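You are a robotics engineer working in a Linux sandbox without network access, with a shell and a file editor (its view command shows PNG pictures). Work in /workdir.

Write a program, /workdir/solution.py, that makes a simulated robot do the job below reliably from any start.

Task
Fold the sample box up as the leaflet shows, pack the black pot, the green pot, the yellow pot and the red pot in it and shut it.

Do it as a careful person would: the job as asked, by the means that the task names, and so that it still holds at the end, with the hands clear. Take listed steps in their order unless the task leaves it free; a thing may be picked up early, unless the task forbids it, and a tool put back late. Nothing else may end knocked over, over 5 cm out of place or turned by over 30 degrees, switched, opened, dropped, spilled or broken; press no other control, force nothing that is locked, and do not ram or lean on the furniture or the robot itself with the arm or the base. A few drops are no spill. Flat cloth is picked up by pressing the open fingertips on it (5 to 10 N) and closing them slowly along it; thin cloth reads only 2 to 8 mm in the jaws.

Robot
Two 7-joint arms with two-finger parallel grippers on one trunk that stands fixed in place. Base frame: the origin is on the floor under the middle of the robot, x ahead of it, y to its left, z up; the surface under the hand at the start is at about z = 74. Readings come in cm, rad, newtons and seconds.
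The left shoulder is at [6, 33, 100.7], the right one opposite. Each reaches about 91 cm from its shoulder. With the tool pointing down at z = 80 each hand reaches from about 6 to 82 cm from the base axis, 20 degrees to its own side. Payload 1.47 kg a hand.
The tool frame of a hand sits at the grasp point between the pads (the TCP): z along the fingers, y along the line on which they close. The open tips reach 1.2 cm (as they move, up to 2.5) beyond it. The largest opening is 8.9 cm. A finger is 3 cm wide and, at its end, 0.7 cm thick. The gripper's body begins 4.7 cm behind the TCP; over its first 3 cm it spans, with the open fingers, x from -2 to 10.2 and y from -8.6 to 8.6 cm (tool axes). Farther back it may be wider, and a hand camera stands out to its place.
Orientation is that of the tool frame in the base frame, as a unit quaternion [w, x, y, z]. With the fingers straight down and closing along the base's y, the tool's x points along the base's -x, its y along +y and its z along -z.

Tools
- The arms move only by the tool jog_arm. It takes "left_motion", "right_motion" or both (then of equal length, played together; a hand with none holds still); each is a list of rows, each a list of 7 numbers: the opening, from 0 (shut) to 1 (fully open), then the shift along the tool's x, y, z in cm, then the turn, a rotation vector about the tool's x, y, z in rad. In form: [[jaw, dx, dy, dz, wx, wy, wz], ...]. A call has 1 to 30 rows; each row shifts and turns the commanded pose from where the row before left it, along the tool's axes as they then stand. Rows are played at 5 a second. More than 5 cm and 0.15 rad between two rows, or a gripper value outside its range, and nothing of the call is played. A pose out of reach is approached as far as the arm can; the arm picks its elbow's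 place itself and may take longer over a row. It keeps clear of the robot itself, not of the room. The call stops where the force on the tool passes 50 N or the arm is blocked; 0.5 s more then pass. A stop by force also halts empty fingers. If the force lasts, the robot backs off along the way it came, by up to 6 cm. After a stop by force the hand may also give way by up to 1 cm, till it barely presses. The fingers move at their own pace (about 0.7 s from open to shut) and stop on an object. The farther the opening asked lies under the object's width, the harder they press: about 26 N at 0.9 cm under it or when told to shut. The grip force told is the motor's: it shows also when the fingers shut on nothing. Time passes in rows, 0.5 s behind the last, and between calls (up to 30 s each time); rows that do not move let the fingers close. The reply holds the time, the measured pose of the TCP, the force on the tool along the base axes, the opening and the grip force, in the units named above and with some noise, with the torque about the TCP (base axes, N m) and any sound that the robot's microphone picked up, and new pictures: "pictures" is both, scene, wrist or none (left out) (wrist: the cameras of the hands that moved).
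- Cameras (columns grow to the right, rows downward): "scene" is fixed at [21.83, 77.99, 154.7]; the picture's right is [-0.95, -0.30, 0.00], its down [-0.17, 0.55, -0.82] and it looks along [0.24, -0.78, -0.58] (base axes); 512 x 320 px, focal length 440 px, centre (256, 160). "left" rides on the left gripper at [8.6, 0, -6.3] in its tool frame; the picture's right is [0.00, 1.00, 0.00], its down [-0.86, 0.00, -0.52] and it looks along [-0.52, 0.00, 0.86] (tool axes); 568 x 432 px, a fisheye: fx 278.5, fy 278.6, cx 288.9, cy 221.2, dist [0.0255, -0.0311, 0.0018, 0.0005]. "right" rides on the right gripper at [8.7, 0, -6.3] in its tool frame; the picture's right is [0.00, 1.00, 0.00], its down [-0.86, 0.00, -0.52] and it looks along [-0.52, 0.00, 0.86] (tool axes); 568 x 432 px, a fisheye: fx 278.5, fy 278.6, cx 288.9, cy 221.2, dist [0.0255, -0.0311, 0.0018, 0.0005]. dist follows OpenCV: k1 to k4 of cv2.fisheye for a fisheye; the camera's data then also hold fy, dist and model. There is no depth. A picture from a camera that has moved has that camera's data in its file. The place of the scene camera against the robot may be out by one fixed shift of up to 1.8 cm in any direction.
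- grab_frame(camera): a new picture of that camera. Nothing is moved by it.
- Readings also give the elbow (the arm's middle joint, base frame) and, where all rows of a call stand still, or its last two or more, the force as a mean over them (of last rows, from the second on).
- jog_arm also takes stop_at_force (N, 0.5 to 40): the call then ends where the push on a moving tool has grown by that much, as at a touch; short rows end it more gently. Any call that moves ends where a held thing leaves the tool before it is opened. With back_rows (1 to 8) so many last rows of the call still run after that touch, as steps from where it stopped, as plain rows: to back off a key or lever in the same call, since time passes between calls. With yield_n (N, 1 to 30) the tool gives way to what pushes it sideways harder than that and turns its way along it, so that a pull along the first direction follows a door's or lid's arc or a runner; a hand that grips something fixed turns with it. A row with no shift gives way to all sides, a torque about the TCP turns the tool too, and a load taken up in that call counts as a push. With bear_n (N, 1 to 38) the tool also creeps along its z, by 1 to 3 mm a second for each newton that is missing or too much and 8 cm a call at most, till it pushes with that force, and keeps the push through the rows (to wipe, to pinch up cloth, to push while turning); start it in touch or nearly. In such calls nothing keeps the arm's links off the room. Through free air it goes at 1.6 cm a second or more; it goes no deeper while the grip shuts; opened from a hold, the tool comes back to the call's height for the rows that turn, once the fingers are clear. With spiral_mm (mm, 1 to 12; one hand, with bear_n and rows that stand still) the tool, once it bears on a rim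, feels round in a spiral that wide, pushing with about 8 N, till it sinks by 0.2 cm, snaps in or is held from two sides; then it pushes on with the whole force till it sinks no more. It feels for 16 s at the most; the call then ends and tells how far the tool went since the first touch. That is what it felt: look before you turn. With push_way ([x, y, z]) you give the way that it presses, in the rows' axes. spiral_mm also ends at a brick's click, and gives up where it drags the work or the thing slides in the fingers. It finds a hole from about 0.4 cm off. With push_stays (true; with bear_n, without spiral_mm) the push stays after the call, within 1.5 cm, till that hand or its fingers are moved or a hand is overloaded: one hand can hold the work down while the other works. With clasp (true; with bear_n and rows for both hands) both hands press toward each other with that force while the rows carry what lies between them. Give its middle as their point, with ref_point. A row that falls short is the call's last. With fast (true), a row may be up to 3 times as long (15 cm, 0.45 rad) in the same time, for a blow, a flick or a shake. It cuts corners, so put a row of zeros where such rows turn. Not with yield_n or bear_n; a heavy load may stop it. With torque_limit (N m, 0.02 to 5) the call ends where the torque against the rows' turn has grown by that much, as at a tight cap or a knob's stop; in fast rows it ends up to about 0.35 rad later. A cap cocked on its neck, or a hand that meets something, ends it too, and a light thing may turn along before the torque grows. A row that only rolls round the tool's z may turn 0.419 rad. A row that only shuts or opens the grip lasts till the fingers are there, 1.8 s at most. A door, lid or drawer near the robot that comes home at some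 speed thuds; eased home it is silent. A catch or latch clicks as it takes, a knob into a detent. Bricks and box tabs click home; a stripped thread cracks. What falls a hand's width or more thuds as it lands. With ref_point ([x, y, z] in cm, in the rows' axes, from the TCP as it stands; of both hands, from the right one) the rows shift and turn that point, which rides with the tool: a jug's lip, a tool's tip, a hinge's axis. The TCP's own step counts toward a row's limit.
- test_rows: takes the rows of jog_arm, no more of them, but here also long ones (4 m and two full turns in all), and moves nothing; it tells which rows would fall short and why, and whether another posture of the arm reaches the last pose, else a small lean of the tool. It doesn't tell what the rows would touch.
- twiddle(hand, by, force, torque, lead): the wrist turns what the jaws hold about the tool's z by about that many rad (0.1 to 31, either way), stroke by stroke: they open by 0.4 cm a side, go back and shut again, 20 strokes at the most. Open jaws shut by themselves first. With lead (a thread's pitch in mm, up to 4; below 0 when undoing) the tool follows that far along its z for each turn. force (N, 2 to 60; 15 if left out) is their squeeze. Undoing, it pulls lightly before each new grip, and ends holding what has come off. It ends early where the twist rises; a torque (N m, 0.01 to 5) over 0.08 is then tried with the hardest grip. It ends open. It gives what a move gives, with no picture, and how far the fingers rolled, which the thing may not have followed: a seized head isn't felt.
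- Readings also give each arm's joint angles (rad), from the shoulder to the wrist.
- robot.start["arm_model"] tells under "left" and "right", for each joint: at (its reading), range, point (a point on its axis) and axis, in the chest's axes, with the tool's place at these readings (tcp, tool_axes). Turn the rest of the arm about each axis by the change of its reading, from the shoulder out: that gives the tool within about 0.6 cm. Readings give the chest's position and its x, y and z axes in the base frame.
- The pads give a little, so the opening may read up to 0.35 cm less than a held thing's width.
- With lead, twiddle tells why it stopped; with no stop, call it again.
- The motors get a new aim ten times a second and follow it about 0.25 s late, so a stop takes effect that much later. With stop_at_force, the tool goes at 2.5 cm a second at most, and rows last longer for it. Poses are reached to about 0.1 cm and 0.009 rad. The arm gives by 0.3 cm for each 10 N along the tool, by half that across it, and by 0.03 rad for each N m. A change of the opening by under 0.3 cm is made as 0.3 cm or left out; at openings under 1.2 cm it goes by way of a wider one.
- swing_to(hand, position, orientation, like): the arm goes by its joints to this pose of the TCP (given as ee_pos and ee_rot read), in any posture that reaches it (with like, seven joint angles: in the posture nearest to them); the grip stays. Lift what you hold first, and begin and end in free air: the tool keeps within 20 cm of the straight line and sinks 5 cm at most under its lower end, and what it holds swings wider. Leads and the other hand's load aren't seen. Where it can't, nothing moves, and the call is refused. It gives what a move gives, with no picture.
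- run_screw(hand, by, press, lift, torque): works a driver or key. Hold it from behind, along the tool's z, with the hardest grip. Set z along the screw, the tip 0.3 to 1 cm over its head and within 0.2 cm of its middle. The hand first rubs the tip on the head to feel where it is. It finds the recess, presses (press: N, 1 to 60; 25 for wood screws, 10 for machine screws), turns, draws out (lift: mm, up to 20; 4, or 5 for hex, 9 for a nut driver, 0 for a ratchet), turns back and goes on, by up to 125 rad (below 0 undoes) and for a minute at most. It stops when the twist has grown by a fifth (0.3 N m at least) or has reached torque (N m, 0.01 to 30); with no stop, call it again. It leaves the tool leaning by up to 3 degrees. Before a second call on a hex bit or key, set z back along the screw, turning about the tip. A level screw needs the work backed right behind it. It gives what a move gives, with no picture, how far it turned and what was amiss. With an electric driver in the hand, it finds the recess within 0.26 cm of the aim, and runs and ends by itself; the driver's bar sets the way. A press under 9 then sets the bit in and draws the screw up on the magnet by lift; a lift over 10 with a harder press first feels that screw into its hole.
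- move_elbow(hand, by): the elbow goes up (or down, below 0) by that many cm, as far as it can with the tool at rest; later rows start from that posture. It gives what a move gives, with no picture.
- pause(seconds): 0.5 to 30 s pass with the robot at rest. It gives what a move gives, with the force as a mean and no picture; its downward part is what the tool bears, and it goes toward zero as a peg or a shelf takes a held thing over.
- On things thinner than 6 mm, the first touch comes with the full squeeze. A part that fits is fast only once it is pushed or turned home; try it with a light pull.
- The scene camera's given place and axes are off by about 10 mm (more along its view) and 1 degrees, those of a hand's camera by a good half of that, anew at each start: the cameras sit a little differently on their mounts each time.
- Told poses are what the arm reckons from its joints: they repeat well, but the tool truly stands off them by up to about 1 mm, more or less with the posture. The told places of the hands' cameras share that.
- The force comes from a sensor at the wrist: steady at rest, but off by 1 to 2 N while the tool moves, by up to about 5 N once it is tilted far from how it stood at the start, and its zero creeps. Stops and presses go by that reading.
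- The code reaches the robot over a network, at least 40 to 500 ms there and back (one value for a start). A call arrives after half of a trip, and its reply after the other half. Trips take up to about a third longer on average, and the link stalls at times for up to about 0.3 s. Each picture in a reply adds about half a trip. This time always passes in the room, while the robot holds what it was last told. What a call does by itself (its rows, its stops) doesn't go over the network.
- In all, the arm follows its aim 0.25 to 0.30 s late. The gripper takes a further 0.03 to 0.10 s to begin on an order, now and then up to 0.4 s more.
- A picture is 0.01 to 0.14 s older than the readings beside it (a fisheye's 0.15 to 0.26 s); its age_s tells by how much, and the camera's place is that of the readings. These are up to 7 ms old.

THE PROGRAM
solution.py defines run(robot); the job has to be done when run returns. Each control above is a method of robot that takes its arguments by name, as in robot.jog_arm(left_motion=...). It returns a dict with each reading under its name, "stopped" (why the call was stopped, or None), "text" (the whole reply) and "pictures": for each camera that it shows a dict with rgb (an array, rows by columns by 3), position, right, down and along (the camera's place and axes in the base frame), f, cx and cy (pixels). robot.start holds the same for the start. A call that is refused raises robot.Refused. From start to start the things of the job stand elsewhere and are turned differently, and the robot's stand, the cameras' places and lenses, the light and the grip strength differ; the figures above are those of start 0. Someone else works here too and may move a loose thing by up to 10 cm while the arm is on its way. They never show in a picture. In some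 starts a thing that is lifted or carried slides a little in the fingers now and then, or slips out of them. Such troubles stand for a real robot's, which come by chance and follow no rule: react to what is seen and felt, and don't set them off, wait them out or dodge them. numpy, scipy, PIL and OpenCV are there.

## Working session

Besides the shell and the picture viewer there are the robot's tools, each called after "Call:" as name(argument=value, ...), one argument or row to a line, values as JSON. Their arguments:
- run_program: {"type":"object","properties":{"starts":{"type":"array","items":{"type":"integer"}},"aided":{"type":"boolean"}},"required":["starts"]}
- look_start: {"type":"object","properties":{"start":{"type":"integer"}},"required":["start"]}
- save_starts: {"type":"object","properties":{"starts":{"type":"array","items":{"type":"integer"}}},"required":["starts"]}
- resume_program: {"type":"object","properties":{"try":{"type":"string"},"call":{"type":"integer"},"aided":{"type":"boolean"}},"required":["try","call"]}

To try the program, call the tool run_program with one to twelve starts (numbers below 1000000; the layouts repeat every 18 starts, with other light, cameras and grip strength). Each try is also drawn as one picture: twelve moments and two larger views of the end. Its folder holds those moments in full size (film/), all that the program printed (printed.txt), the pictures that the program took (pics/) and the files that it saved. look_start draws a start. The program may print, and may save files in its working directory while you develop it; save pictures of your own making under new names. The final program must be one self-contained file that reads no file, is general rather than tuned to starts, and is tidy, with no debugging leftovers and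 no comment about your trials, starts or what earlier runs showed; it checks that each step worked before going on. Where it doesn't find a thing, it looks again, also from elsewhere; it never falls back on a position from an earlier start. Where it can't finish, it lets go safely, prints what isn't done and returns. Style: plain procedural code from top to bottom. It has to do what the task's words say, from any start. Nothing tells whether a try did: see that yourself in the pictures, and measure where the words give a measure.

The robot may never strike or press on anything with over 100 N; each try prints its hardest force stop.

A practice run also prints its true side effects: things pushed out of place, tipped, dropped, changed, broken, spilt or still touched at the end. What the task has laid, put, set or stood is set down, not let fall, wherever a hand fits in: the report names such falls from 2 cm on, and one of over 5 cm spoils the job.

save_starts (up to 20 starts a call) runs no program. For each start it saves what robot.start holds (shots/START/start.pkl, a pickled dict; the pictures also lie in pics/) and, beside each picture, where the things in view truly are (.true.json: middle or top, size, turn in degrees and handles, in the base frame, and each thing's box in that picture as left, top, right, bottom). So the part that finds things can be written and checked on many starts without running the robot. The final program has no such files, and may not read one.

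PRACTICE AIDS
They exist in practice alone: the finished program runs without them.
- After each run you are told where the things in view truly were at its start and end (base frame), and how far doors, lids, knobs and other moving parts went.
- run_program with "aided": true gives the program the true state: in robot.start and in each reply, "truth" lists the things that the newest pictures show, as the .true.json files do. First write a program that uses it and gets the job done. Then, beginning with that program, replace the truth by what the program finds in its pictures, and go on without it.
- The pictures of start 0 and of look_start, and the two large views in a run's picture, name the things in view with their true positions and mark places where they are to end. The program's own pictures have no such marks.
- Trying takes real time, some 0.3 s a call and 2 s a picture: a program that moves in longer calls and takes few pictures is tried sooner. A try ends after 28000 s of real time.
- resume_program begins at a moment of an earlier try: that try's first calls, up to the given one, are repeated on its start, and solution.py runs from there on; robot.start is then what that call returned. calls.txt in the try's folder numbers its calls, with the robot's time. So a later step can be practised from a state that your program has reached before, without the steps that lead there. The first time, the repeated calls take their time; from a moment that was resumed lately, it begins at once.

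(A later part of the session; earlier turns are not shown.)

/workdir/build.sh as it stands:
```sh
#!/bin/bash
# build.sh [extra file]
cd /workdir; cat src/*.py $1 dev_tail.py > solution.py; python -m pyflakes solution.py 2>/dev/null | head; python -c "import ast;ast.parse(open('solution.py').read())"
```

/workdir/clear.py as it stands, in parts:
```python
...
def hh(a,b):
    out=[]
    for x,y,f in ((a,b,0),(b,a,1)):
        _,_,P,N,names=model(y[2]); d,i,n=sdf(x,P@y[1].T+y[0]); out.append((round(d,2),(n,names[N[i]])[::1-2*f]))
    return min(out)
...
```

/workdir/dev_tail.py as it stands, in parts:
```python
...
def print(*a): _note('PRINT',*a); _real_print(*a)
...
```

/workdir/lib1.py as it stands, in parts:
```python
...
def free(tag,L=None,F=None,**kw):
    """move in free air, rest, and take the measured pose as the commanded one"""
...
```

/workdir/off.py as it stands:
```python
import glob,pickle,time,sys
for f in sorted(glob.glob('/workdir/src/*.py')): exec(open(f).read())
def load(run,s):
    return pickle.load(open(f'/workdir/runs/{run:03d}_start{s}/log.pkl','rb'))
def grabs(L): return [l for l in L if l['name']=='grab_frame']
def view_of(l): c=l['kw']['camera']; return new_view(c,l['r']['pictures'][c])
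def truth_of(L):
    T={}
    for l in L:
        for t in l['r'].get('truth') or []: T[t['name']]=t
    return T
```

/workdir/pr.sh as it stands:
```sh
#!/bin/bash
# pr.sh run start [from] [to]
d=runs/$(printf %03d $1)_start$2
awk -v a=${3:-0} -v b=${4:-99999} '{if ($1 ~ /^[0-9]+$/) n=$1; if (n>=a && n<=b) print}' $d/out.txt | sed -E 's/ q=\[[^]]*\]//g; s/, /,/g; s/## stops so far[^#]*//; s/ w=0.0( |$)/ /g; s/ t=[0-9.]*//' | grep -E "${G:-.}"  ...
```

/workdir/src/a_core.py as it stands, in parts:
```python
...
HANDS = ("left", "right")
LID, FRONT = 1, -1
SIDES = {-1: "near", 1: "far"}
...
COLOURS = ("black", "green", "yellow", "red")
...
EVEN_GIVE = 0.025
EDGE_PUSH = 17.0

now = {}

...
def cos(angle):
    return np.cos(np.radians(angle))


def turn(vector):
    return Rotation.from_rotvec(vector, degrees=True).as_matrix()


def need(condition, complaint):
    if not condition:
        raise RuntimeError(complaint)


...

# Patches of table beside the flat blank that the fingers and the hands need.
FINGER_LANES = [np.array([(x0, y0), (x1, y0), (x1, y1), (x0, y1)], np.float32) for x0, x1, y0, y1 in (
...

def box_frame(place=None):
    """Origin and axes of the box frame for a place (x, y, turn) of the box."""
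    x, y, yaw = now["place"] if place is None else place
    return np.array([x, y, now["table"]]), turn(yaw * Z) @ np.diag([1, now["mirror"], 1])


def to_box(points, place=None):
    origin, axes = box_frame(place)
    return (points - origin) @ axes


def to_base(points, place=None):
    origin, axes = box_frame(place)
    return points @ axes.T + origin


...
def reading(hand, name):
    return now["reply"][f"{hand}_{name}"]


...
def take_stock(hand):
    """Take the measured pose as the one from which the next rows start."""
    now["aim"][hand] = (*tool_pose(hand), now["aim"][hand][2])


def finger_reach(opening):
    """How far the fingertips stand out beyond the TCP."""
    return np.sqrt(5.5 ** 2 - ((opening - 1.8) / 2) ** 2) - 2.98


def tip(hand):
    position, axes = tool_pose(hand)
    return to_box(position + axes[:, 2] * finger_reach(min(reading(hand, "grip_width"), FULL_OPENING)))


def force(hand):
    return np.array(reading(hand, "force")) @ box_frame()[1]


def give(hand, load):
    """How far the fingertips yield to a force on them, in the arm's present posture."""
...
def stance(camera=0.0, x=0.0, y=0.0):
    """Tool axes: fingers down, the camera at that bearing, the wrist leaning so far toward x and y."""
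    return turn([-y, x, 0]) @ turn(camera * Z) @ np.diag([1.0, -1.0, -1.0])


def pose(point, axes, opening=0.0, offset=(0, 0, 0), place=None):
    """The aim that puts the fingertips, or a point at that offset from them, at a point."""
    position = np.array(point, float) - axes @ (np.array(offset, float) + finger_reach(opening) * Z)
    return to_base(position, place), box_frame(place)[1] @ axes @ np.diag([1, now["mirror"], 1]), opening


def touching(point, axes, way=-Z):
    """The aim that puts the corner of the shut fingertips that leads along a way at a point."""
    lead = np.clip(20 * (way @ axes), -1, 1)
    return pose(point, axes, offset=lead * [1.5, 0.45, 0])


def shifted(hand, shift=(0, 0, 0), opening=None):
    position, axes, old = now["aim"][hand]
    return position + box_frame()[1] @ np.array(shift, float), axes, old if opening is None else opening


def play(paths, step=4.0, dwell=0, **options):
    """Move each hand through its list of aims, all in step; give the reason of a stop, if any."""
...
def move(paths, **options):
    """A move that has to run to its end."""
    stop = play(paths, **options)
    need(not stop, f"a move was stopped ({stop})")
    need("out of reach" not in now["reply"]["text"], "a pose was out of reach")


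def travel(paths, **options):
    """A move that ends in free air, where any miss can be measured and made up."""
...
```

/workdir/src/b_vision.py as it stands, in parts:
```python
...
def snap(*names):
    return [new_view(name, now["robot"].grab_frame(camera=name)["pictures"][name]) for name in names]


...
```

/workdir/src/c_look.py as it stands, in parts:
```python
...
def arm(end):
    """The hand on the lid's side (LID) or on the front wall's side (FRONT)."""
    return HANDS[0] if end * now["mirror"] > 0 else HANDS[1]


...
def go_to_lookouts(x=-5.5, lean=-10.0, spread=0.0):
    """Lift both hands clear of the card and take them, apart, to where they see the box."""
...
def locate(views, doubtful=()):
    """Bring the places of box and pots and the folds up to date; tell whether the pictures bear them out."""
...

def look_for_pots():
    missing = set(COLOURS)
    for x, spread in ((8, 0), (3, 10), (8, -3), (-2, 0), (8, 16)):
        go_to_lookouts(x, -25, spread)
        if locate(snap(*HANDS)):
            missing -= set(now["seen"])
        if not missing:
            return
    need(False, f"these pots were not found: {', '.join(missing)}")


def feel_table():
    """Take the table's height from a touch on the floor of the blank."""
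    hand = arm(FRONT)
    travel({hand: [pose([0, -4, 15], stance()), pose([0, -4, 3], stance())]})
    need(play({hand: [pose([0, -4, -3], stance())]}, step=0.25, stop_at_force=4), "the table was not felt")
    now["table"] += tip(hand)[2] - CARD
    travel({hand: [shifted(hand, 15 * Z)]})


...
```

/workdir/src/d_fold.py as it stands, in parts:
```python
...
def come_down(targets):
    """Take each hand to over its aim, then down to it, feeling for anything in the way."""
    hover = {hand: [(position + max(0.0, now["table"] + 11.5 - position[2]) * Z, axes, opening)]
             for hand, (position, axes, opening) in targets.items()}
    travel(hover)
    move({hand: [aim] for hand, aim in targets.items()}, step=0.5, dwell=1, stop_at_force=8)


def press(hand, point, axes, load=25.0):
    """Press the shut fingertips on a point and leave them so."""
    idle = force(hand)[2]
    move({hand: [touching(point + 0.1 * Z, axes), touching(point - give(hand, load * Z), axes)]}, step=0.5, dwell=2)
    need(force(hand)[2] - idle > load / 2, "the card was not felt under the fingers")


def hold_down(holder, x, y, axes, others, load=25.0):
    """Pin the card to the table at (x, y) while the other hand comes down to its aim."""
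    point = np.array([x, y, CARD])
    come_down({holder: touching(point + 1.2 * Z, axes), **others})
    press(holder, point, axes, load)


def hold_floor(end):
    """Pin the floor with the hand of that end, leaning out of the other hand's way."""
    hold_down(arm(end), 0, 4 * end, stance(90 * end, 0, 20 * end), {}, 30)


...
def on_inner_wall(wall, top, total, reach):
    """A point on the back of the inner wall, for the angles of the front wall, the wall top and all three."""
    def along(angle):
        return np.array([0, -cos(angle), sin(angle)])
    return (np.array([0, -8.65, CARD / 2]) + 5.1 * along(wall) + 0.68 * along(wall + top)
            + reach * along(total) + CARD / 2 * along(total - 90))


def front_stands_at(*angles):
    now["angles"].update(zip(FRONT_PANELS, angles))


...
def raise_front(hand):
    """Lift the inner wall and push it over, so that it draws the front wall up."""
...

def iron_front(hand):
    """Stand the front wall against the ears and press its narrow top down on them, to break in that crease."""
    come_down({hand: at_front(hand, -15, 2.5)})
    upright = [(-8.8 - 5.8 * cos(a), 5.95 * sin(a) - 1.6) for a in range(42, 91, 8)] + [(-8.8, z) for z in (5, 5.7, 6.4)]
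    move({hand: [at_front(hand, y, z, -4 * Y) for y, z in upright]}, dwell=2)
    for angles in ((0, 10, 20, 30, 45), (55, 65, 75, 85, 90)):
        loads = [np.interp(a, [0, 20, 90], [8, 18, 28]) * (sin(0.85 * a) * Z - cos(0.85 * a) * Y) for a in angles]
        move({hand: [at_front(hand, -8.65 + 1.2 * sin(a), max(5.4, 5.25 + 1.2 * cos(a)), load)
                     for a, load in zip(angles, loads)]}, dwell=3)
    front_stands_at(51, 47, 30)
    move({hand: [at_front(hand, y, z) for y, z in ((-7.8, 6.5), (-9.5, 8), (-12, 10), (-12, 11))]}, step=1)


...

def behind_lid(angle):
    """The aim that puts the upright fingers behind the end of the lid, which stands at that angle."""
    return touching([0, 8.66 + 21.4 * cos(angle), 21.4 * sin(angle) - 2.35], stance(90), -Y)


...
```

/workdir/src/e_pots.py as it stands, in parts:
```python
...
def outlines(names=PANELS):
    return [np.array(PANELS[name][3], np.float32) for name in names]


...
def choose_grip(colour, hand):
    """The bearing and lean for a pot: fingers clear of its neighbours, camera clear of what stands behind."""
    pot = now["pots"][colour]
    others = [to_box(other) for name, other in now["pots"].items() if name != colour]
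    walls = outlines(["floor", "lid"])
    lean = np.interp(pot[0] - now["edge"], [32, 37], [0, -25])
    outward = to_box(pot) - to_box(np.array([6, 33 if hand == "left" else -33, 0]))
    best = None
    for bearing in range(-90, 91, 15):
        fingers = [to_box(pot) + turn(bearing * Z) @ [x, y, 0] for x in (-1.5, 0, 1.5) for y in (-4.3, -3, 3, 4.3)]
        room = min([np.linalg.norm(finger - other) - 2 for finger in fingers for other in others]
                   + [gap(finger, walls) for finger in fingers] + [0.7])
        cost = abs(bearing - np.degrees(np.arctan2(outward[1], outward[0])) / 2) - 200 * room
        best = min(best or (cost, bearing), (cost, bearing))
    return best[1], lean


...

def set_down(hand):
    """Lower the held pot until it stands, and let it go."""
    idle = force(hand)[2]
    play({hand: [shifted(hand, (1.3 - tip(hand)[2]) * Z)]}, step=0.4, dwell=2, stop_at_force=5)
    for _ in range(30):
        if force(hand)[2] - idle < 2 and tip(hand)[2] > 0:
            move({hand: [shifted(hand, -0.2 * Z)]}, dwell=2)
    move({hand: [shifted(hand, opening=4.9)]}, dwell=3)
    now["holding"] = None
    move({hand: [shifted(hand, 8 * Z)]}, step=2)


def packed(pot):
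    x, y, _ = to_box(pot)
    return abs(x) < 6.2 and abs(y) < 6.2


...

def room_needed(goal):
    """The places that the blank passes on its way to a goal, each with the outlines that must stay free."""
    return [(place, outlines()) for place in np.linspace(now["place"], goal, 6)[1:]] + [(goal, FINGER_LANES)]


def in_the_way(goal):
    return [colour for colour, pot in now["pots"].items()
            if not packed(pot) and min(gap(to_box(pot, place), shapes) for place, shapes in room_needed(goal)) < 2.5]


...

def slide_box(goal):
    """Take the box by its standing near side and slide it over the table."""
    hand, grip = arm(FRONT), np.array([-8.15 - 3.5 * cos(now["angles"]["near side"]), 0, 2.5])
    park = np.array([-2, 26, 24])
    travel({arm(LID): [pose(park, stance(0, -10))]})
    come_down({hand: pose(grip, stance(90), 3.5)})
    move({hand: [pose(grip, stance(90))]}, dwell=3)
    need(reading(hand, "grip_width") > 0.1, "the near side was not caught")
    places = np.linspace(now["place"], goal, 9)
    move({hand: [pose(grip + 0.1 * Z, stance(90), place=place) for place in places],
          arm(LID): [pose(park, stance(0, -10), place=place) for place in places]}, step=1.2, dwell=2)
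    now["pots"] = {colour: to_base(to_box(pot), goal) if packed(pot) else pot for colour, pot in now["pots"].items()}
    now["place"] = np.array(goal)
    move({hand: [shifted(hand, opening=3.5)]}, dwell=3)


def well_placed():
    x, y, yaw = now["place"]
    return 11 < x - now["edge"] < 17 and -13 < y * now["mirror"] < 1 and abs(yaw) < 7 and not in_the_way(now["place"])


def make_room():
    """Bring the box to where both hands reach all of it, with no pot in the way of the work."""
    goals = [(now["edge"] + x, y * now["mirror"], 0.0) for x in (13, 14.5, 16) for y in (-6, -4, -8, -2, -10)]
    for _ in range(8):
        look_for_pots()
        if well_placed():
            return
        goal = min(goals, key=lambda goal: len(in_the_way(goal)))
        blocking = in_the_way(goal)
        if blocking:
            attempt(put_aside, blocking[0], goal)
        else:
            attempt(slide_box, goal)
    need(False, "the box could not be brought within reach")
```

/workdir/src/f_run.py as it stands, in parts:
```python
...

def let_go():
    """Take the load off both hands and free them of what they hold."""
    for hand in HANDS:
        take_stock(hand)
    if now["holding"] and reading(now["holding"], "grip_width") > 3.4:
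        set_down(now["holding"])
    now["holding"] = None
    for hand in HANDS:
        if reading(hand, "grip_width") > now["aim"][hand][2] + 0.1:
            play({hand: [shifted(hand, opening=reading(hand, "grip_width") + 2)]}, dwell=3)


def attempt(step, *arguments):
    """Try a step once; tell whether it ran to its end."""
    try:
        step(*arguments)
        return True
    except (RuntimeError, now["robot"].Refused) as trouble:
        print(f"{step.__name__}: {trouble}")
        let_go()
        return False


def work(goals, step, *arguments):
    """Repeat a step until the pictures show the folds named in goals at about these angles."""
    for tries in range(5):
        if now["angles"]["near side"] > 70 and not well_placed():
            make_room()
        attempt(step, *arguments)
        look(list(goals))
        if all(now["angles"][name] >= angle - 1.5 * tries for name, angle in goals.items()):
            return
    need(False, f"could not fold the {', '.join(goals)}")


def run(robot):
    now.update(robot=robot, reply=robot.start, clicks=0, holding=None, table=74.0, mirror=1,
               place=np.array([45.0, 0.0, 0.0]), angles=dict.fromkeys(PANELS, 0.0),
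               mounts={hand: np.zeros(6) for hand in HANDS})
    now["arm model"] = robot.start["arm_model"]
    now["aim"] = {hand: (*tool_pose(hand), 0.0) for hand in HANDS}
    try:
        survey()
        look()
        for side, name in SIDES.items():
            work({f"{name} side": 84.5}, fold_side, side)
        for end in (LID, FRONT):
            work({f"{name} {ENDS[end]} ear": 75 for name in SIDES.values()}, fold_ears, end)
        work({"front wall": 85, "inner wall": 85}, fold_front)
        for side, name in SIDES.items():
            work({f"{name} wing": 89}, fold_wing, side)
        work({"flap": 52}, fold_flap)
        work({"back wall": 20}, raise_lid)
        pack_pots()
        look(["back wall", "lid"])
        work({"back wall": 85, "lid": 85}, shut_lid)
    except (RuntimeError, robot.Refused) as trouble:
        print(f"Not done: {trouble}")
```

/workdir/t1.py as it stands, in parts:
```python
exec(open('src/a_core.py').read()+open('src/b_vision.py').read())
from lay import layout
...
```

```bash
cd /workdir; cat > t11.py <<'E'
exec(open('clear.py').read().split("if __name__")[0])
now.update(table=74.,mirror=1,place=np.array([42.,-6,0]))
for xp,lp in ((2,0),(3,10),(4,0),(4,10),(3,20)):
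    A=pose([xp,-8.3,2.0],stance(0,lp),0.95)
    for xq,cam,lx,ly in ((-5,90,0,0),(-5,90,-10,0),(-5,90,-10,15),(-5,90,0,25),(-6,90,-10,10),(-5,135,-10,20),(-5,150,0,25),(-5,180,0,25),(-5,180,0,0),(-5,180,-10,15),(-5,45,0,35)):
        B=touching([xq,-8.3,5.4],stance(cam,lx,ly))
        print(xp,lp,'|',xq,cam,lx,ly,hh(A,B))
E
python t11.py; grep -h "hold_down.press" runs/045_start14/out.txt | sed -n '3,5p'; grep -h "lock_front.move" runs/045_start14/out.txt | tail -3;  grep -h "hold_down.press" runs/045_start17/out.txt | sed -n '3,5p'
```

```text
2 0 | -5 90 0 0 (np.float64(-3.34), ('wrist', 'wrist'))
2 0 | -5 90 -10 0 (np.float64(-1.27), ('body', 'linkC1'))
2 0 | -5 90 -10 15 (np.float64(-1.28), ('body', 'linkC1'))
2 0 | -5 90 0 25 (np.float64(-2.55), ('wrist', 'wrist'))
2 0 | -6 90 -10 10 (np.float64(-0.88), ('dark', 'linkB1'))
2 0 | -5 135 -10 20 (np.float64(-1.89), ('body', 'palm'))
2 0 | -5 150 0 25 (np.float64(-2.69), ('wrist', 'neck'))
2 0 | -5 180 0 25 (np.float64(-1.65), ('body', 'dark'))
2 0 | -5 180 0 0 (np.float64(-3.34), ('wrist', 'wrist'))
2 0 | -5 180 -10 15 (np.float64(-2.07), ('neck', 'dark'))
2 0 | -5 45 0 35 (np.float64(-1.89), ('body', 'body'))
3 10 | -5 90 0 0 (np.float64(-0.94), ('dark', 'linkC1'))
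3 10 | -5 90 -10 0 (np.float64(-0.25), ('dark', 'linkC1'))
3 10 | -5 90 -10 15 (np.float64(-0.3), ('dark', 'linkC1'))
3 10 | -5 90 0 25 (np.float64(-0.93), ('dark', 'linkC1'))
3 10 | -6 90 -10 10 (np.float64(0.58), ('dark', 'linkC1'))
3 10 | -5 135 -10 20 (np.float64(-0.15), ('dark', 'body'))
3 10 | -5 150 0 25 (np.float64(-0.85), ('body', 'dark'))
3 10 | -5 180 0 25 (np.float64(-0.7), ('dark', 'dark'))
3 10 | -5 180 0 0 (np.float64(-0.91), ('dark', 'dark'))
3 10 | -5 180 -10 15 (np.float64(-0.55), ('dark', 'dark'))
3 10 | -5 45 0 35 (np.float64(-0.73), ('dark', 'palm'))
4 0 | -5 90 0 0 (np.float64(-2.0), ('wrist', 'wrist'))
4 0 | -5 90 -10 0 (np.float64(-0.88), ('dark', 'linkC1'))
4 0 | -5 90 -10 15 (np.float64(-0.93), ('dark', 'linkC1'))
4 0 | -5 90 0 25 (np.float64(-2.0), ('wrist', 'wrist'))
4 0 | -6 90 -10 10 (np.float64(-0.18), ('dark', 'linkC1'))
4 0 | -5 135 -10 20 (np.float64(-0.54), ('dark', 'palm'))
4 0 | -5 150 0 25 (np.float64(-1.34), ('wrist', 'wrist'))
4 0 | -5 180 0 25 (np.float64(-1.59), ('wrist', 'wrist'))
4 0 | -5 180 0 0 (np.float64(-2.0), ('wrist', 'wrist'))
4 0 | -5 180 -10 15 (np.float64(-0.38), ('neck', 'dark'))
4 0 | -5 45 0 35 (np.float64(-0.85), ('dark', 'palm'))
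4 10 | -5 90 0 0 (np.float64(-0.22), ('dark', 'palm'))
4 10 | -5 90 -10 0 (np.float64(0.6), ('dark', 'linkC1'))
4 10 | -5 90 -10 15 (np.float64(0.56), ('dark', 'linkC1'))
4 10 | -5 90 0 25 (np.float64(-0.2), ('dark', 'palm'))
4 10 | -6 90 -10 10 (np.float64(1.57), ('dark', 'linkC1'))
4 10 | -5 135 -10 20 (np.float64(0.37), ('dark', 'body'))
4 10 | -5 150 0 25 (np.float64(-0.78), ('dark', 'dark'))
4 10 | -5 180 0 25 (np.float64(-0.22), ('dark', 'dark'))
4 10 | -5 180 0 0 (np.float64(-0.21), ('dark', 'dark'))
4 10 | -5 180 -10 15 (np.float64(0.22), ('dark', 'dark'))
4 10 | -5 45 0 35 (np.float64(0.26), ('dark', 'palm'))
3 20 | -5 90 0 0 (np.float64(0.61), ('dark', 'palm'))
3 20 | -5 90 -10 0 (np.float64(1.48), ('dark', 'linkC1'))
3 20 | -5 90 -10 15 (np.float64(1.48), ('dark', 'linkC1'))
3 20 | -5 90 0 25 (np.float64(0.61), ('dark', 'palm'))
3 20 | -6 90 -10 10 (np.float64(2.47), ('dark', 'linkC1'))
3 20 | -5 135 -10 20 (np.float64(1.0), ('dark', 'palm'))
3 20 | -5 150 0 25 (np.float64(-0.21), ('dark', 'dark'))
3 20 | -5 180 0 25 (np.float64(0.85), ('dark', 'dark'))
3 20 | -5 180 0 0 (np.float64(0.87), ('dark', 'dark'))
3 20 | -5 180 -10 15 (np.float64(1.37), ('dark', 'dark'))
3 20 | -5 45 0 35 (np.float64(0.92), ('dark', 'body'))
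61 t=188.8 hold_down.press.move | l tip=[-3.05, 0.65, 0.61] e=[0.8, -0.7, 2.2] F=[-0.2, -1.6, 34.1] w=0.0 q=[0.1, 0.5, 0.6, 2.2, -0.3, 0.3, -0.7]
81 t=259.3 hold_down.press.move | r tip=[-0.12, -2.52, 0.72] e=[0.5, 0.3, 1.4] F=[0.3, 1.9, 24.9] w=0.0 q=[-1.6, -0.7, 2.0, 2.3, 1.4, 0.9, 1.0]
100 t=317.5 hold_down.press.move | l tip=[-0.01, 2.6, 0.75] e=[0.7, -0.4, 1.8] F=[0.8, -1.8, 27.2] w=0.0 q=[-1.6, -0.8, 2.1, 2.0, 1.4, 0.9, 1.3]
204 t=582.0 fold_front.lock_front.move | r tip=[-0.18, -8.43, 6.32] e=[-0.1, -0.1, -0.1] F=[0.3, -0.2, -0.9] w=3.52 q=[0.1, 0.2, 0.4, 2.2, -0.1, 0.7, 0.6]
205 t=583.9 fold_front.lock_front.move | l tip=[-0.77, 14.99, 8.95] e=[-0.0, -0.0, -0.2] F=[0.1, 0.5, -0.1] w=0.0 q=[-1.4, -0.4, 1.7, 2.3, 1.0, 0.9, 1.2] | r tip=[0.06, -8.33, 7.87] e=[0.1, -0.0, -0.1] F=[0.3, -0.3, -0.4] w=0.0 q=[0.1, 0.2, 0.4, 2.2, -0.1, 0.8, 0.6]
206 t=585.0 fold_front.lock_front.move | r tip=[0.02, -8.35, 6.43] e=[0.0, -0.0, -0.1] F=[0.1, -0.0, -0.4] w=0.0 q=[0.1, 0.2, 0.4, 2.2, -0.1, 0.7, 0.6]
96 t=229.8 hold_down.press.move | l tip=[0.02, -2.72, 0.66] e=[0.6, -0.4, 1.2] F=[-2.0, 0.6, 32.1] w=0.0 q=[-1.9, -0.2, 2.5, 2.6, 1.1, 0.4, 1.2]
115 t=285.1 hold_down.press.move | r tip=[0.07, 2.69, 0.55] e=[0.6, 0.4, 1.2] F=[-0.4, -1.0, 26.7] w=0.0 q=[-1.3, -0.5, 2.1, 2.3, 1.4, 0.7, 1.3]
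133 t=339.0 hold_down.press.move | r tip=[0.06, 2.58, 0.57] e=[0.6, 0.5, 1.2] F=[-1.2, -0.6, 26.5] w=0.0 q=[-1.4, -0.5, 2.2, 2.3, 1.4, 0.6, 1.3]
```

```bash
cd /workdir; cat tmp/x1.py | head -20; cp -r src src_v2; python - <<'E'
import re
p='/workdir/src/d_fold.py'; s=open(p).read()
a=s.index('def press('); b=s.index('def hold_down(')
s=s[:a]+'''def press(hand, point, axes, load, idle):
    """Press the shut fingertips on a point, step by step up to a load, and leave them so."""
    depth = 0.5 * load
    for _ in range(5):
        move({hand: [touching(point - give(hand, depth * Z), axes)]}, step=0.5, dwell=2)
        short = load - (force(hand)[2] - idle)
        if short < 4:
            return
        depth += 0.75 * min(short, 0.6 * load)
    need(short < load / 2, "the card was not felt under the fingers")


'''+s[b:]
s=s.replace("    press(holder, point, axes, load)\n","    press(holder, point, axes, load, force(holder)[2])\n")
a=s.index('def iron_front('); b=s.index('def behind_lid(')
s=s[:a]+'''def astride_front(total):
    """The aim that has one finger on the inner wall's back, at that angle, and the other outside the front wall."""
    wall, top = np.interp(total, [88, 165], [47, 90]), np.interp(total, [88, 165, 270], [11, 30, 62])
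    point = on_inner_wall(wall, top, total, 3.2) + 4 * X
    lean = np.clip(0.6 * (262 - total), 0, 30)
    opening = min(7.5, (point[1] - np.interp(total, [130, 150, 175], [-16, -13, -8.9])) / cos(lean))
    axes = turn(lean * X) @ stance(0, 15)
    return pose(point + 0.3 * Z, axes, opening, [0, -opening / 2 - np.interp(total, [160, 200], [0.45, 0]), 0])


def roll_front(hand):
    """Roll the inner wall over between the open jaws, until it hangs inside the ears."""
    if now["angles"]["front wall"] > 80:
        come_down({hand: (*astride_front(270)[:2], 4.0)})
        return
    come_down({hand: astride_front(55)})
    front_stands_at(50, 30, 70)
    for first, last in ((60, 150), (155, 185), (190, 215), (220, 240), (245, 265)):
        move({hand: [astride_front(total) for total in range(first, last + 1, 5)]}, step=1.5, dwell=2)


def lock_front(hand, helper):
    """One hand pinches the doubled wall flat while the other presses its tabs into the floor's slots."""
    top, axes = np.array([-5.5, -8.3, 5.5]), stance(90, -8)
    play({hand: [shifted(hand, opening=0.7)]}, dwell=3)
    move({helper: [shifted(helper, 8 * Z), touching([-5.5, 0, 8], axes), touching(top + 2 * Z, axes)]}, dwell=2)
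    move({helper: [touching(top + 0.7 * Z, axes)]}, step=1, dwell=2)
    idle, clicks = force(helper)[2], now["clicks"]
    for load in (28, 32, 36):
        press(helper, top, axes, load, idle)
        for opening in (1.3, 0.7):
            play({hand: [shifted(hand, opening=opening)]}, dwell=4)
        if now["clicks"] >= clicks + 2:
            break
    move({hand: [shifted(hand, opening=4.0)]}, dwell=3)
    move({helper: [shifted(helper, 3 * Z), touching([-5.5, 4, 11], axes)]})
    move({hand: [shifted(hand, 7 * Z, 7.0)]})


def fold_front():
    hand, helper = arm(FRONT), arm(LID)
    hold_floor(LID)
    if now["angles"]["front wall"] < 30:
        raise_front(hand)
    roll_front(hand)
    lock_front(hand, helper)
    need(now["clicks"] >= 2, "the tabs did not click home")
    front_stands_at(90, 90, 90)


'''+s[b:]
open(p,'w').write(s)
E
cat > res.sh <<'E'
#!/bin/bash
# res.sh RUN START CALL 'python statements'
cat > /workdir/tmp/x.py <<F
def _go(robot):
$(echo "$4" | sed 's/^/    /')
RESUME=('/workdir/runs/$(printf %03d $1)_start$2/log.pkl',$3,_go)
F
cd /workdir; ./build.sh tmp/x.py
E
chmod +x res.sh; G="snap|hold_down" ./pr.sh 45 2 114 122; G="snap|hold_down" ./pr.sh 45 5 90 100;  G="snap|hold_down" ./pr.sh 45 17 128 134; sed -n 116,120p runs/045_start2/calls.txt | cut -c1-150
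python - <<'E'
exec(open('/workdir/clear.py').read().split("if __name__")[0])
now.update(table=74.,mirror=1,place=np.array([42.,-6,0]))
H=touching([0,4,.3],stance(90,0,20))
for t in range(55,271,15):
    p,R,o=astride_front(t); c=p+R[:,2]*finger_reach(o)
    print(t,round(o,2),to_box(c+R[:,1]*o/2).round(1),to_box(c-R[:,1]*o/2).round(1),hh((p,R,o),H))
A=astride_front(265); A=(*A[:2],.95); ax=stance(90,-8)
for q in ([-5.5,0,8],[-5.5,-4,8],[-5.5,-8.3,7.5],[-5.5,-8.3,5.4]): print(hh(A,touching(q,ax)),hh((*A[:2],4),touching(q,ax)))
E
```

```text
def run(robot):
    now.update(robot=robot, reply=robot.start, clicks=0, holding=None, table=74.0, mirror=1,
               place=np.array([43.3, 0.1, 0.0]), angles=dict.fromkeys(PANELS, 0.0),
               mounts={hand: np.zeros(6) for hand in HANDS})
    now["arm model"] = robot.start["arm_model"]
    now["aim"] = {hand: (*tool_pose(hand), 0.0) for hand in HANDS}
    for end in (LID, FRONT):
        swing(arm(end), pose([-5, 26 * end, 30], stance(60 * end)))
    hand='left'; width=4.13
    for side in (1,-1):
      go_to_lookouts()
      out=side*X; crease=7.72*out+23*Y
      x, ax = (7, stance(0, 10, -20)) if side < 0 else (-3, stance(90, 0, -15))
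      need_hold=True
      for k in range(20 if side<0 else 6):
        v=k%5 if side<0 else 0
        axes=[stance(),stance(4),stance(0,0,4),stance(0,-3*side,0),stance()][v]
        if need_hold:
            travel({h:[shifted(h,3*Z)] for h in HANDS})
            hold_down('right',x,21,ax,{hand:touching(crease+(width-1.5)*out+2.2*Z,axes,-out)},35 if v!=4 else 15)
116 work.look.snap TRUE sL=88 eRF=92 eLF=90 eLB=91 box=[47.9,-5.8],0.0
117 work.look.snap TRUE sL=88 eRF=92 eLF=90 eLB=91 box=[47.9,-5.8],0.0
118 hold_down.come_down.travel | l tip=[0.03,2.5,9.26] e=[0.0,-0.1,0.1] F=[1.1,-1.2,-0.1] 
119 hold_down.come_down.move | l tip=[0.01,2.46,2.11] e=[0.0,-0.1,0.1] F=[1.2,-1.2,-0.1] 
120 hold_down.press.move | l tip=[-0.08,2.48,0.74] e=[0.7,-0.5,1.8] F=[-0.8,-2.8,27.6] 
96 work.look.snap TRUE sL=87 eRF=92 eLF=91 eLB=91 box=[42.4,-6.0],0.0
97 work.look.snap TRUE sL=87 eRF=92 eLF=91 eLB=91 box=[42.4,-6.0],0.0
98 hold_down.come_down.travel | l tip=[-0.07,2.53,9.3] e=[-0.1,-0.1,0.1] F=[-1.3,-0.3,0.9] 
99 hold_down.come_down.move | l tip=[-0.1,2.47,2.17] e=[-0.1,-0.1,0.2] F=[-0.9,-0.6,1.0] 
100 hold_down.press.move | l tip=[-0.16,2.53,0.8] e=[0.5,-0.5,1.6] F=[-0.8,-3.0,27.6] 
129 work.look.snap TRUE sR=86 eRF=90 eLF=92 eRB=89 box=[37.4,6.1],180.0
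130 work.look.snap TRUE sR=86 eRF=90 eLF=92 eRB=89 box=[37.4,6.1],180.0
131 hold_down.come_down.travel | r tip=[0.08,2.56,9.11] e=[0.1,0.0,-0.1] F=[0.0,0.2,0.0] 
132 hold_down.come_down.move | r tip=[0.12,2.54,1.95] e=[0.1,0.1,-0.1] F=[-0.1,0.5,0.4] 
133 hold_down.press.move | r tip=[0.06,2.58,0.57] e=[0.6,0.5,1.2] F=[-1.2,-0.6,26.5] 
116 341.3 s grab_frame
117 341.8 s grab_frame
118 346.6 s jog_arm
119 350.6 s jog_arm
120 353.4 s jog_arm
55 1.79 [  4.  -16.4   6.2] [  4.  -14.8   7.1] (np.float64(14.64), ('linkC-1', 'dark'))
70 2.63 [  4.  -16.4   6.2] [  4.  -14.1   7.5] (np.float64(14.2), ('linkC-1', 'dark'))
85 3.56 [  4.  -16.4   5.9] [  4.  -13.3   7.7] (np.float64(13.51), ('fing-1', 'dark'))
100 5.17 [  4.  -16.4   5.6] [  4.  -11.9   8.1] (np.float64(12.11), ('fing-1', 'dark'))
115 6.99 [  4.  -16.4   4.9] [  4.  -10.3   8.4] (np.float64(10.45), ('fing-1', 'dark'))
130 7.5 [  4.  -15.3   4.5] [ 4.  -8.8  8.3] (np.float64(8.95), ('fing-1', 'dark'))
145 7.5 [  4.  -13.8   4.1] [ 4.  -7.3  7.8] (np.float64(7.64), ('fing-1', 'dark'))
160 6.6 [  4.  -11.7   3.9] [ 4.  -6.   7.2] (np.float64(6.7), ('fing-1', 'dark'))
175 4.38 [ 4.  -9.1  4.2] [ 4.  -5.3  6.4] (np.float64(5.8), ('linkC-1', 'dark'))
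190 4.44 [ 4.  -9.   3.4] [ 4.  -5.2  5.6] (np.float64(5.39), ('linkC-1', 'dark'))
205 4.24 [ 4.  -8.9  2.7] [ 4.  -5.2  4.8] (np.float64(5.27), ('linkC-1', 'dark'))
220 3.64 [ 4.  -8.9  2.5] [ 4.  -5.6  4.1] (np.float64(4.83), ('linkC-1', 'dark'))
235 2.85 [ 4.  -8.9  2.6] [ 4.  -6.2  3.4] (np.float64(4.09), ('linkC-1', 'dark'))
250 2.06 [ 4.  -8.9  2.7] [ 4.  -6.9  3. ] (np.float64(3.92), ('linkC-1', 'dark'))
265 1.27 [ 4.  -8.9  2.7] [ 4.  -7.6  2.7] (np.float64(3.54), ('body', 'dark'))
(np.float64(3.64), ('dark', 'body')) (np.float64(3.64), ('dark', 'body'))
(np.float64(2.12), ('dark', 'linkC1')) (np.float64(2.12), ('dark', 'linkC1'))
(np.float64(1.98), ('dark', 'linkC1')) (np.float64(1.98), ('dark', 'linkC1'))
(np.float64(1.78), ('dark', 'palm')) (np.float64(1.78), ('dark', 'palm'))
```

```bash
cd /workdir; sed -i 's/np.interp(total, \[130, 150, 175\], \[-16, -13, -8.9\])/np.interp(total, [55, 150, 175], [-22, -13, -8.9])/' src/d_fold.py; ./res.sh 45 2 117 'attempt(fold_front)
look(list(FRONT_PANELS))'
```

```text
(no output)
```

Call:
resume_program(
  try="045_start2",
  call=117,
  aided=true,
)

```text
start 2: the program ran to its end; ended at 435 s after 36 calls; force stops 0; side effects: none; picture: runs/046_start2/film.png
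truly, at the start (base frame, cm): sample box middle [46.2, -13.4, 74.1], turned 0.0 degrees; black pot middle [69.9, -6.7, 75.2], turned -136.0 degrees; sample box inside top [46.2, -13.3, 74.3], turned 0.0 degrees; green pot middle [63.2, -4.7, 75.2], turned 101.0 degrees; yellow pot middle [64.3, -19.2, 75.2], turned -63.0 degrees; red pot middle [73.7, -26.8, 75.2], turned -101.0 degrees; sample box inner wall middle [46.2, -30.4, 74.1], turned to -0.0 degrees (shut 90.0, open 0.0); sample box wall top middle [46.2, -27.5, 74.1], turned to -0.0 degrees (shut 90.0, open 0.0); sample box front wall middle [46.2, -24.7, 74.1], turned to -0.0 degrees (shut 90.0, open 0.0); sample box left lid wing middle [36.6, 8.9, 74.1], turned to 0.0 degrees (shut 90.0, open 0.0); sample box left front ear middle [35.5, -24.7, 74.1], turned to -0.0 degrees (shut 90.0, open 0.0); sample box right front ear middle [56.9, -24.7, 74.1], turned to -0.0 degrees (shut 90.0, open 0.0); sample box lid middle [46.3, 8.5, 74.1], turned to 0.0 degrees (shut 90.0, open 0.0); sample box left back ear middle [35.6, -2.2, 74.1], turned to 0.0 degrees (shut 90.0, open 0.0); sample box back wall middle [46.3, -2.2, 74.1], turned to -0.0 degrees (shut 90.0, open 0.0); sample box lid flap middle [46.3, 18.7, 74.1], turned to 0.0 degrees (shut 90.0, open 0.0)
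truly, at the end (base frame, cm): sample box middle [48.1, -5.9, 74.1], turned 0.0 degrees; black pot middle [69.9, -6.7, 75.2], turned -136.0 degrees; sample box inside top [48.1, -5.8, 74.3], turned 0.0 degrees; green pot middle [65.8, 0.0, 75.2], turned 101.0 degrees; yellow pot middle [64.3, -19.2, 75.2], turned -63.0 degrees; red pot middle [73.7, -26.8, 75.2], turned -101.0 degrees; sample box wall top middle [48.0, -14.3, 79.3], turned to 83.9 degrees (shut 90.0, open 0.0); sample box left front ear middle [42.8, -14.2, 76.7], turned to 89.6 degrees (shut 90.0, open 0.0); sample box inner wall middle [48.0, -13.9, 76.8], turned to 95.3 degrees (shut 90.0, open 0.0); sample box front wall middle [48.0, -14.6, 76.7], turned to 89.5 degrees (shut 90.0, open 0.0); sample box left side middle [39.9, -5.9, 76.7], turned to 89.1 degrees (shut 90.0, open 0.0); sample box left lid wing middle [38.5, 16.4, 74.2], turned to 0.0 degrees (shut 90.0, open 0.0); sample box right front ear middle [53.3, -14.3, 76.7], turned to 89.6 degrees (shut 90.0, open 0.0); sample box left back ear middle [42.8, 2.4, 76.7], turned to 91.3 degrees (shut 90.0, open 0.0); sample box lid middle [48.1, 16.0, 74.2], turned to -0.1 degrees (shut 90.0, open 0.0); sample box back wall middle [48.1, 5.3, 74.2], turned to 0.0 degrees (shut 90.0, open 0.0)
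truly, parts that move: sample box inner wall turns from 90 (shut) to 0 (open) degrees: -0 at the start, -0 to 132.7 on the way, 95.3 at the end; sample box wall top turns from 90 (shut) to 0 (open) degrees: -0 at the start, -0.3 to 85.5 on the way, 83.9 at the end; sample box front wall turns from 90 (shut) to 0 (open) degrees: -0 at the start, -0.2 to 90.5 on the way, 89.5 at the end; sample box left lid wing turns from 90 (shut) to 0 (open) degrees: 0 at the start, 0 to 0 on the way, 0 at the end; sample box left front ear turns from 90 (shut) to 0 (open) degrees: -0 at the start, -26.6 to 160.8 on the way, 89.6 at the end; sample box right front ear turns from 90 (shut) to 0 (open) degrees: -0 at the start, -26.7 to 163.3 on the way, 89.6 at the end; sample box lid turns from 90 (shut) to 0 (open) degrees: 0 at the start, -0.2 to 0 on the way, -0.1 at the end; sample box left back ear turns from 90 (shut) to 0 (open) degrees: 0 at the start, -26.5 to 162.7 on the way, 91.3 at the end
```

```bash
cd /workdir; W=200 ./pr.sh 46 2 | sed 's/fold_front\.//; s/_front.move//'
```

```text
118 hold_down.come_down.travel | l tip=[-0.06,2.49,9.24] e=[-0.1,-0.1,0.0] F=[1.0,-1.3,0.1] 
119 hold_down.come_down.move | l tip=[0.03,2.48,2.05] e=[0.0,-0.1,0.0] F=[1.1,-0.9,0.0] 
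120 hold_down.press.move | l tip=[-0.25,2.62,0.75] e=[0.1,-0.2,0.9] F=[-3.0,0.1,14.7] 
121 hold_down.press.move | l tip=[-0.25,2.62,0.74] e=[0.4,-0.4,1.6] F=[-2.7,-0.4,26.4] 
122 raise_front.come_down.travel | r tip=[-0.07,-19.12,9.08] e=[-0.1,-0.0,0.0] F=[-0.1,-0.2,-0.2] 
123 raise_front.come_down.move | r tip=[-0.03,-19.11,2.17] e=[-0.0,-0.0,-0.0] F=[-0.0,-0.3,-0.1] 
124 lift_edge.feel_edge.move | r tip=[-0.11,-19.28,0.25] e=[0.0,-0.1,0.2] F=[-0.7,-0.9,5.5] 
125 lift_edge.feel_edge.move | r tip=[-0.09,-21.45,0.01] e=[-0.1,-0.1,-0.1] F=[-0.2,-0.1,-0.2] 
126 lift_edge.feel_edge.move | r tip=[-0.08,-20.66,0.09] e=[-0.1,-0.6,0.0] F=[-0.0,-8.2,-0.4] 
127 raise_front.lift_edge.move | r tip=[-0.06,-20.65,0.09] e=[-0.0,-1.1,-0.0] F=[-0.5,-17.1,0.6] 
128 raise_front.lift_edge.move | r tip=[0.0,-18.68,4.01] e=[0.2,-0.7,0.4] F=[-2.5,-13.6,12.0] 
129 raise_front.lift_edge.move | r tip=[-0.07,-21.2,3.57] e=[-0.1,-0.0,-0.0] F=[-0.2,-0.4,-0.2] 
130 raise | r tip=[-0.07,-21.15,0.66] e=[-0.1,-0.1,-0.0] F=[-0.0,-0.4,-0.1] 
131 raise | r tip=[-0.12,-6.89,5.85] e=[-0.0,-0.0,0.4] F=[-2.1,-1.8,9.4] 
132 raise | r tip=[-0.12,-16.51,7.99] e=[-0.1,-0.0,-0.0] F=[-0.0,-0.2,-0.2] 
133 roll_front.come_down.travel | r tip=[3.94,-18.2,10.09] e=[-0.1,-0.1,0.0] F=[1.5,0.1,-1.1] w=7.48
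134 roll_front.come_down.move | r tip=[3.95,-18.08,5.19] e=[-0.1,-0.0,0.0] F=[1.3,-0.0,-1.1] w=7.48
135 roll | r tip=[3.94,-10.16,5.86] e=[-0.1,-0.0,0.1] F=[0.8,-0.9,-0.1] w=7.48
136 roll | r tip=[3.95,-7.11,4.93] e=[-0.1,-0.0,0.2] F=[1.8,-0.3,1.3] w=4.36
137 roll | r tip=[3.95,-7.13,3.58] e=[-0.1,0.0,0.2] F=[1.7,0.5,2.4] w=3.92
138 roll | r tip=[3.94,-7.47,3.15] e=[-0.1,0.2,0.2] F=[1.7,3.7,0.8] w=2.64
139 roll | r tip=[3.95,-7.69,2.95] e=[-0.1,0.6,0.2] F=[2.6,8.5,1.0] w=1.76
140 attempt.lock_front | r tip=[3.92,-7.93,2.85] e=[-0.1,0.3,0.1] F=[1.7,4.6,0.6] w=1.32
141 lock | l tip=[-5.09,-8.44,7.61] e=[-0.0,-0.1,0.1] F=[0.6,0.5,0.1] 
142 lock | l tip=[-5.12,-8.43,6.31] e=[-0.1,-0.1,0.1] F=[0.6,0.6,0.0] 
143 lock_front.press.move | l tip=[-5.22,-8.39,5.7] e=[0.1,-0.3,1.1] F=[-0.5,1.5,14.6] 
144 lock_front.press.move | l tip=[-5.22,-8.31,5.58] e=[0.4,-0.3,1.7] F=[-0.5,1.5,22.6] 
145 lock_front.press.move | l tip=[-5.21,-8.23,5.42] e=[0.5,-0.3,1.8] F=[0.4,1.2,24.3] ## heard: click,click
146 attempt.lock_front | r tip=[3.95,-8.31,2.78] e=[-0.1,-0.0,0.1] F=[0.6,0.2,0.0] w=1.32
147 attempt.lock_front | r tip=[3.94,-8.33,2.8] e=[-0.1,-0.1,0.1] F=[1.1,-0.6,-0.1] w=0.96
148 lock | r tip=[4.01,-8.24,2.85] e=[-0.0,0.0,0.0] F=[1.0,0.1,0.3] w=4.0
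149 lock | l tip=[-5.16,3.83,11.17] e=[-0.1,-0.2,0.1] F=[0.0,0.1,0.0] 
150 lock | r tip=[4.03,-8.27,10.28] e=[-0.1,-0.0,-0.1] F=[0.6,-0.0,-0.3] w=7.0
151 look.go_to_lookouts.travel | l tip=[-5.5,19.85,19.03] e=[0.0,-0.1,0.0] F=[0.3,0.5,0.1] | r tip=[-5.54,-10.05,19.03] e=[-0.0,-0.1,0.0] F=[-0.4,-0.3,-0.2] 
152 look.snap TRUE sL=89 eRF=90 eLF=90 eLB=91 fw=90 wt=84 iw=95 box=[48.1,-5.9],0.0
153 look.snap TRUE sL=89 eRF=90 eLF=90 eLB=91 fw=90 wt=84 iw=95 box=[48.1,-5.9],0.0
   FIT [48.12,-6.06,-0.13] 470 0.95 fw=89 wt=90 iw=90 ns=89 nfe=90 nbe=88 fs=88 ffe=90 fbe=91 0.6s 
```

```bash
cd /workdir; python - <<'E'
def sub(p,a,b):
    s=open(p).read(); assert s.count(a)==1,(p,a,s.count(a)); open(p,'w').write(s.replace(a,b))
def between(p,a,b,new):
    s=open(p).read(); i=s.index(a); j=s.index(b,i) if b else len(s); open(p,'w').write(s[:i]+new+s[j:])
A,B,C,D,E,F=[f'/workdir/src/{n}.py' for n in ('a_core','b_vision','c_look','d_fold','e_pots','f_run')]
between(A,'# Patches of table','def box_frame','''
def patch(x0, x1, y0, y1):
    return np.array([(x0, y0), (x1, y0), (x1, y1), (x0, y1)], np.float32)


# Patches of table beside the flat blank that the fingers and the hands need.
SIDE_LANES = [patch(13, 17, -7.6, 1.6), patch(-17, -13, -7.6, 1.6)]
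END_LANES = [patch(12, 15.8, 21.9, 28), patch(-1.5, 1.5, -23.2, -19), patch(-13, 13.5, 12, 39)]


''')
sub(A,'EDGE_PUSH = 17.0\n','EDGE_PUSH = 17.0\nNEAREST_BOX = 38.0\n')
between(E,'def room_needed','def in_the_way','''def standing_sides():
    return [side for side, name in SIDES.items() if now["angles"][f"{name} side"] > 70]


def room_needed(goal):
    """The places that the blank passes on its way to a goal, each with the outlines that must stay free."""
    room = [(place, outlines()) for place in np.linspace(now["place"], goal, 6)[1:]] + [(goal, SIDE_LANES + END_LANES)]
    return room if standing_sides() else room + [(now["place"], SIDE_LANES)]


''')
between(E,'def slide_box',None,'''def slide_box(goal):
    """Take the box by a standing side and slide it over the table."""
    hand, side, park = arm(FRONT), standing_sides()[0], np.array([-2, 26, 24])
    grip = np.array([side * (8.15 + 3.5 * cos(now["angles"][f"{SIDES[side]} side"])), 0, 2.5])
    travel({arm(LID): [pose(park, stance(0, -10))]})
    come_down({hand: pose(grip, stance(90), 3.5)})
    move({hand: [pose(grip, stance(90))]}, dwell=3)
    need(reading(hand, "grip_width") > 0.1, "the side was not caught")
    places = np.linspace(now["place"], goal, 9)
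    move({hand: [pose(grip + 0.1 * Z, stance(90), place=place) for place in places],
          arm(LID): [pose(park, stance(0, -10), place=place) for place in places]}, step=1.2, dwell=2)
    now["pots"] = {colour: to_base(to_box(pot), goal) if packed(pot) else pot for colour, pot in now["pots"].items()}
    now["place"] = np.array(goal)
    move({hand: [shifted(hand, opening=3.5)]}, dwell=3)


def best_distance():
    return max(now["edge"] + 13, NEAREST_BOX)


def well_placed():
    x, y, yaw = now["place"]
    return -1.5 < x - best_distance() < 4 and -13 < y * now["mirror"] < 1 and abs(yaw) < 7


def make_room():
    """Clear the pots out of the way and, once a side stands, bring the box to where both hands reach all of it."""
    goals = [(best_distance() + x, y * now["mirror"], 0.0) for x in (0, 1.5, 3) for y in (-6, -4, -8, -2, -10)]
    for _ in range(12):
        look_for_pots()
        goal = min([now["place"]] * bool(well_placed()) + goals, key=lambda goal: len(in_the_way(goal)))
        if in_the_way(goal):
            attempt(put_aside, in_the_way(goal)[0], goal)
        elif goal is now["place"] or not standing_sides():
            return
        else:
            attempt(slide_box, goal)
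    need(False, "the box could not be brought within reach")
''')
between(E,'def set_down','def packed','''def set_down(hand):
    """Lower the held pot until it stands, and let it go."""
    idle = force(hand)[2]
    play({hand: [shifted(hand, (1.3 - tip(hand)[2]) * Z)]}, step=0.4, dwell=2, stop_at_force=5)
    for _ in range(30):
        if force(hand)[2] - idle < 2 and tip(hand)[2] > 0:
            play({hand: [shifted(hand, -0.2 * Z)]}, dwell=2)
    play({hand: [shifted(hand, opening=4.9)]}, dwell=3)
    now["holding"] = None
    play({hand: [shifted(hand, 8 * Z)]}, step=2)


''')
sub(E,'to_box(np.array([6, 33 if hand == "left" else -33, 0]))','to_box(np.array(now["arm model"][hand]["point"][0]))')
between(C,'def look_for_pots','def feel_table','''def look_for_pots():
    """Look ahead, from where the folds are seen too poorly to be judged, until all pots have been found."""
    missing, angles = set(COLOURS), dict(now["angles"])
    for x, spread in ((8, 0), (3, 10), (8, -3), (-2, 0), (8, 16)):
        go_to_lookouts(x, -25, spread)
        if locate(snap(*HANDS)):
            missing -= set(now["seen"])
        now["angles"] = dict(angles)
        if not missing:
            return
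    need(False, f"these pots were not found: {', '.join(missing)}")


''')
between(F,'def let_go','def attempt','''def let_go():
    """Free the hands of what they hold and lift them, the one that pins the card last."""
    for hand in HANDS:
        take_stock(hand)
    if now["holding"] and reading(now["holding"], "grip_width") > 3.4:
        set_down(now["holding"])
    now["holding"] = None
    for hand in sorted(HANDS, key=lambda hand: force(hand)[2]):
        if reading(hand, "grip_width") > 0.1:
            play({hand: [shifted(hand, opening=6.5)]}, dwell=3)
        play({hand: [shifted(hand, max(0.0, 11 - tip(hand)[2]) * Z)]}, step=2)


''')
sub(F,'''        if now["angles"]["near side"] > 70 and not well_placed():
''','''        if not well_placed() or in_the_way(now["place"]):
''')
sub(F,'''        for side, name in SIDES.items():
            work({f"{name} side": 84.5}, fold_side, side)
''','''        for side in (-1, 1) if now["place"][0] > NEAREST_BOX + 4 else (1, -1):
            work({f"{SIDES[side]} side": 84.5}, fold_side, side)
''')
E
./build.sh
```

```text
(no output)
```

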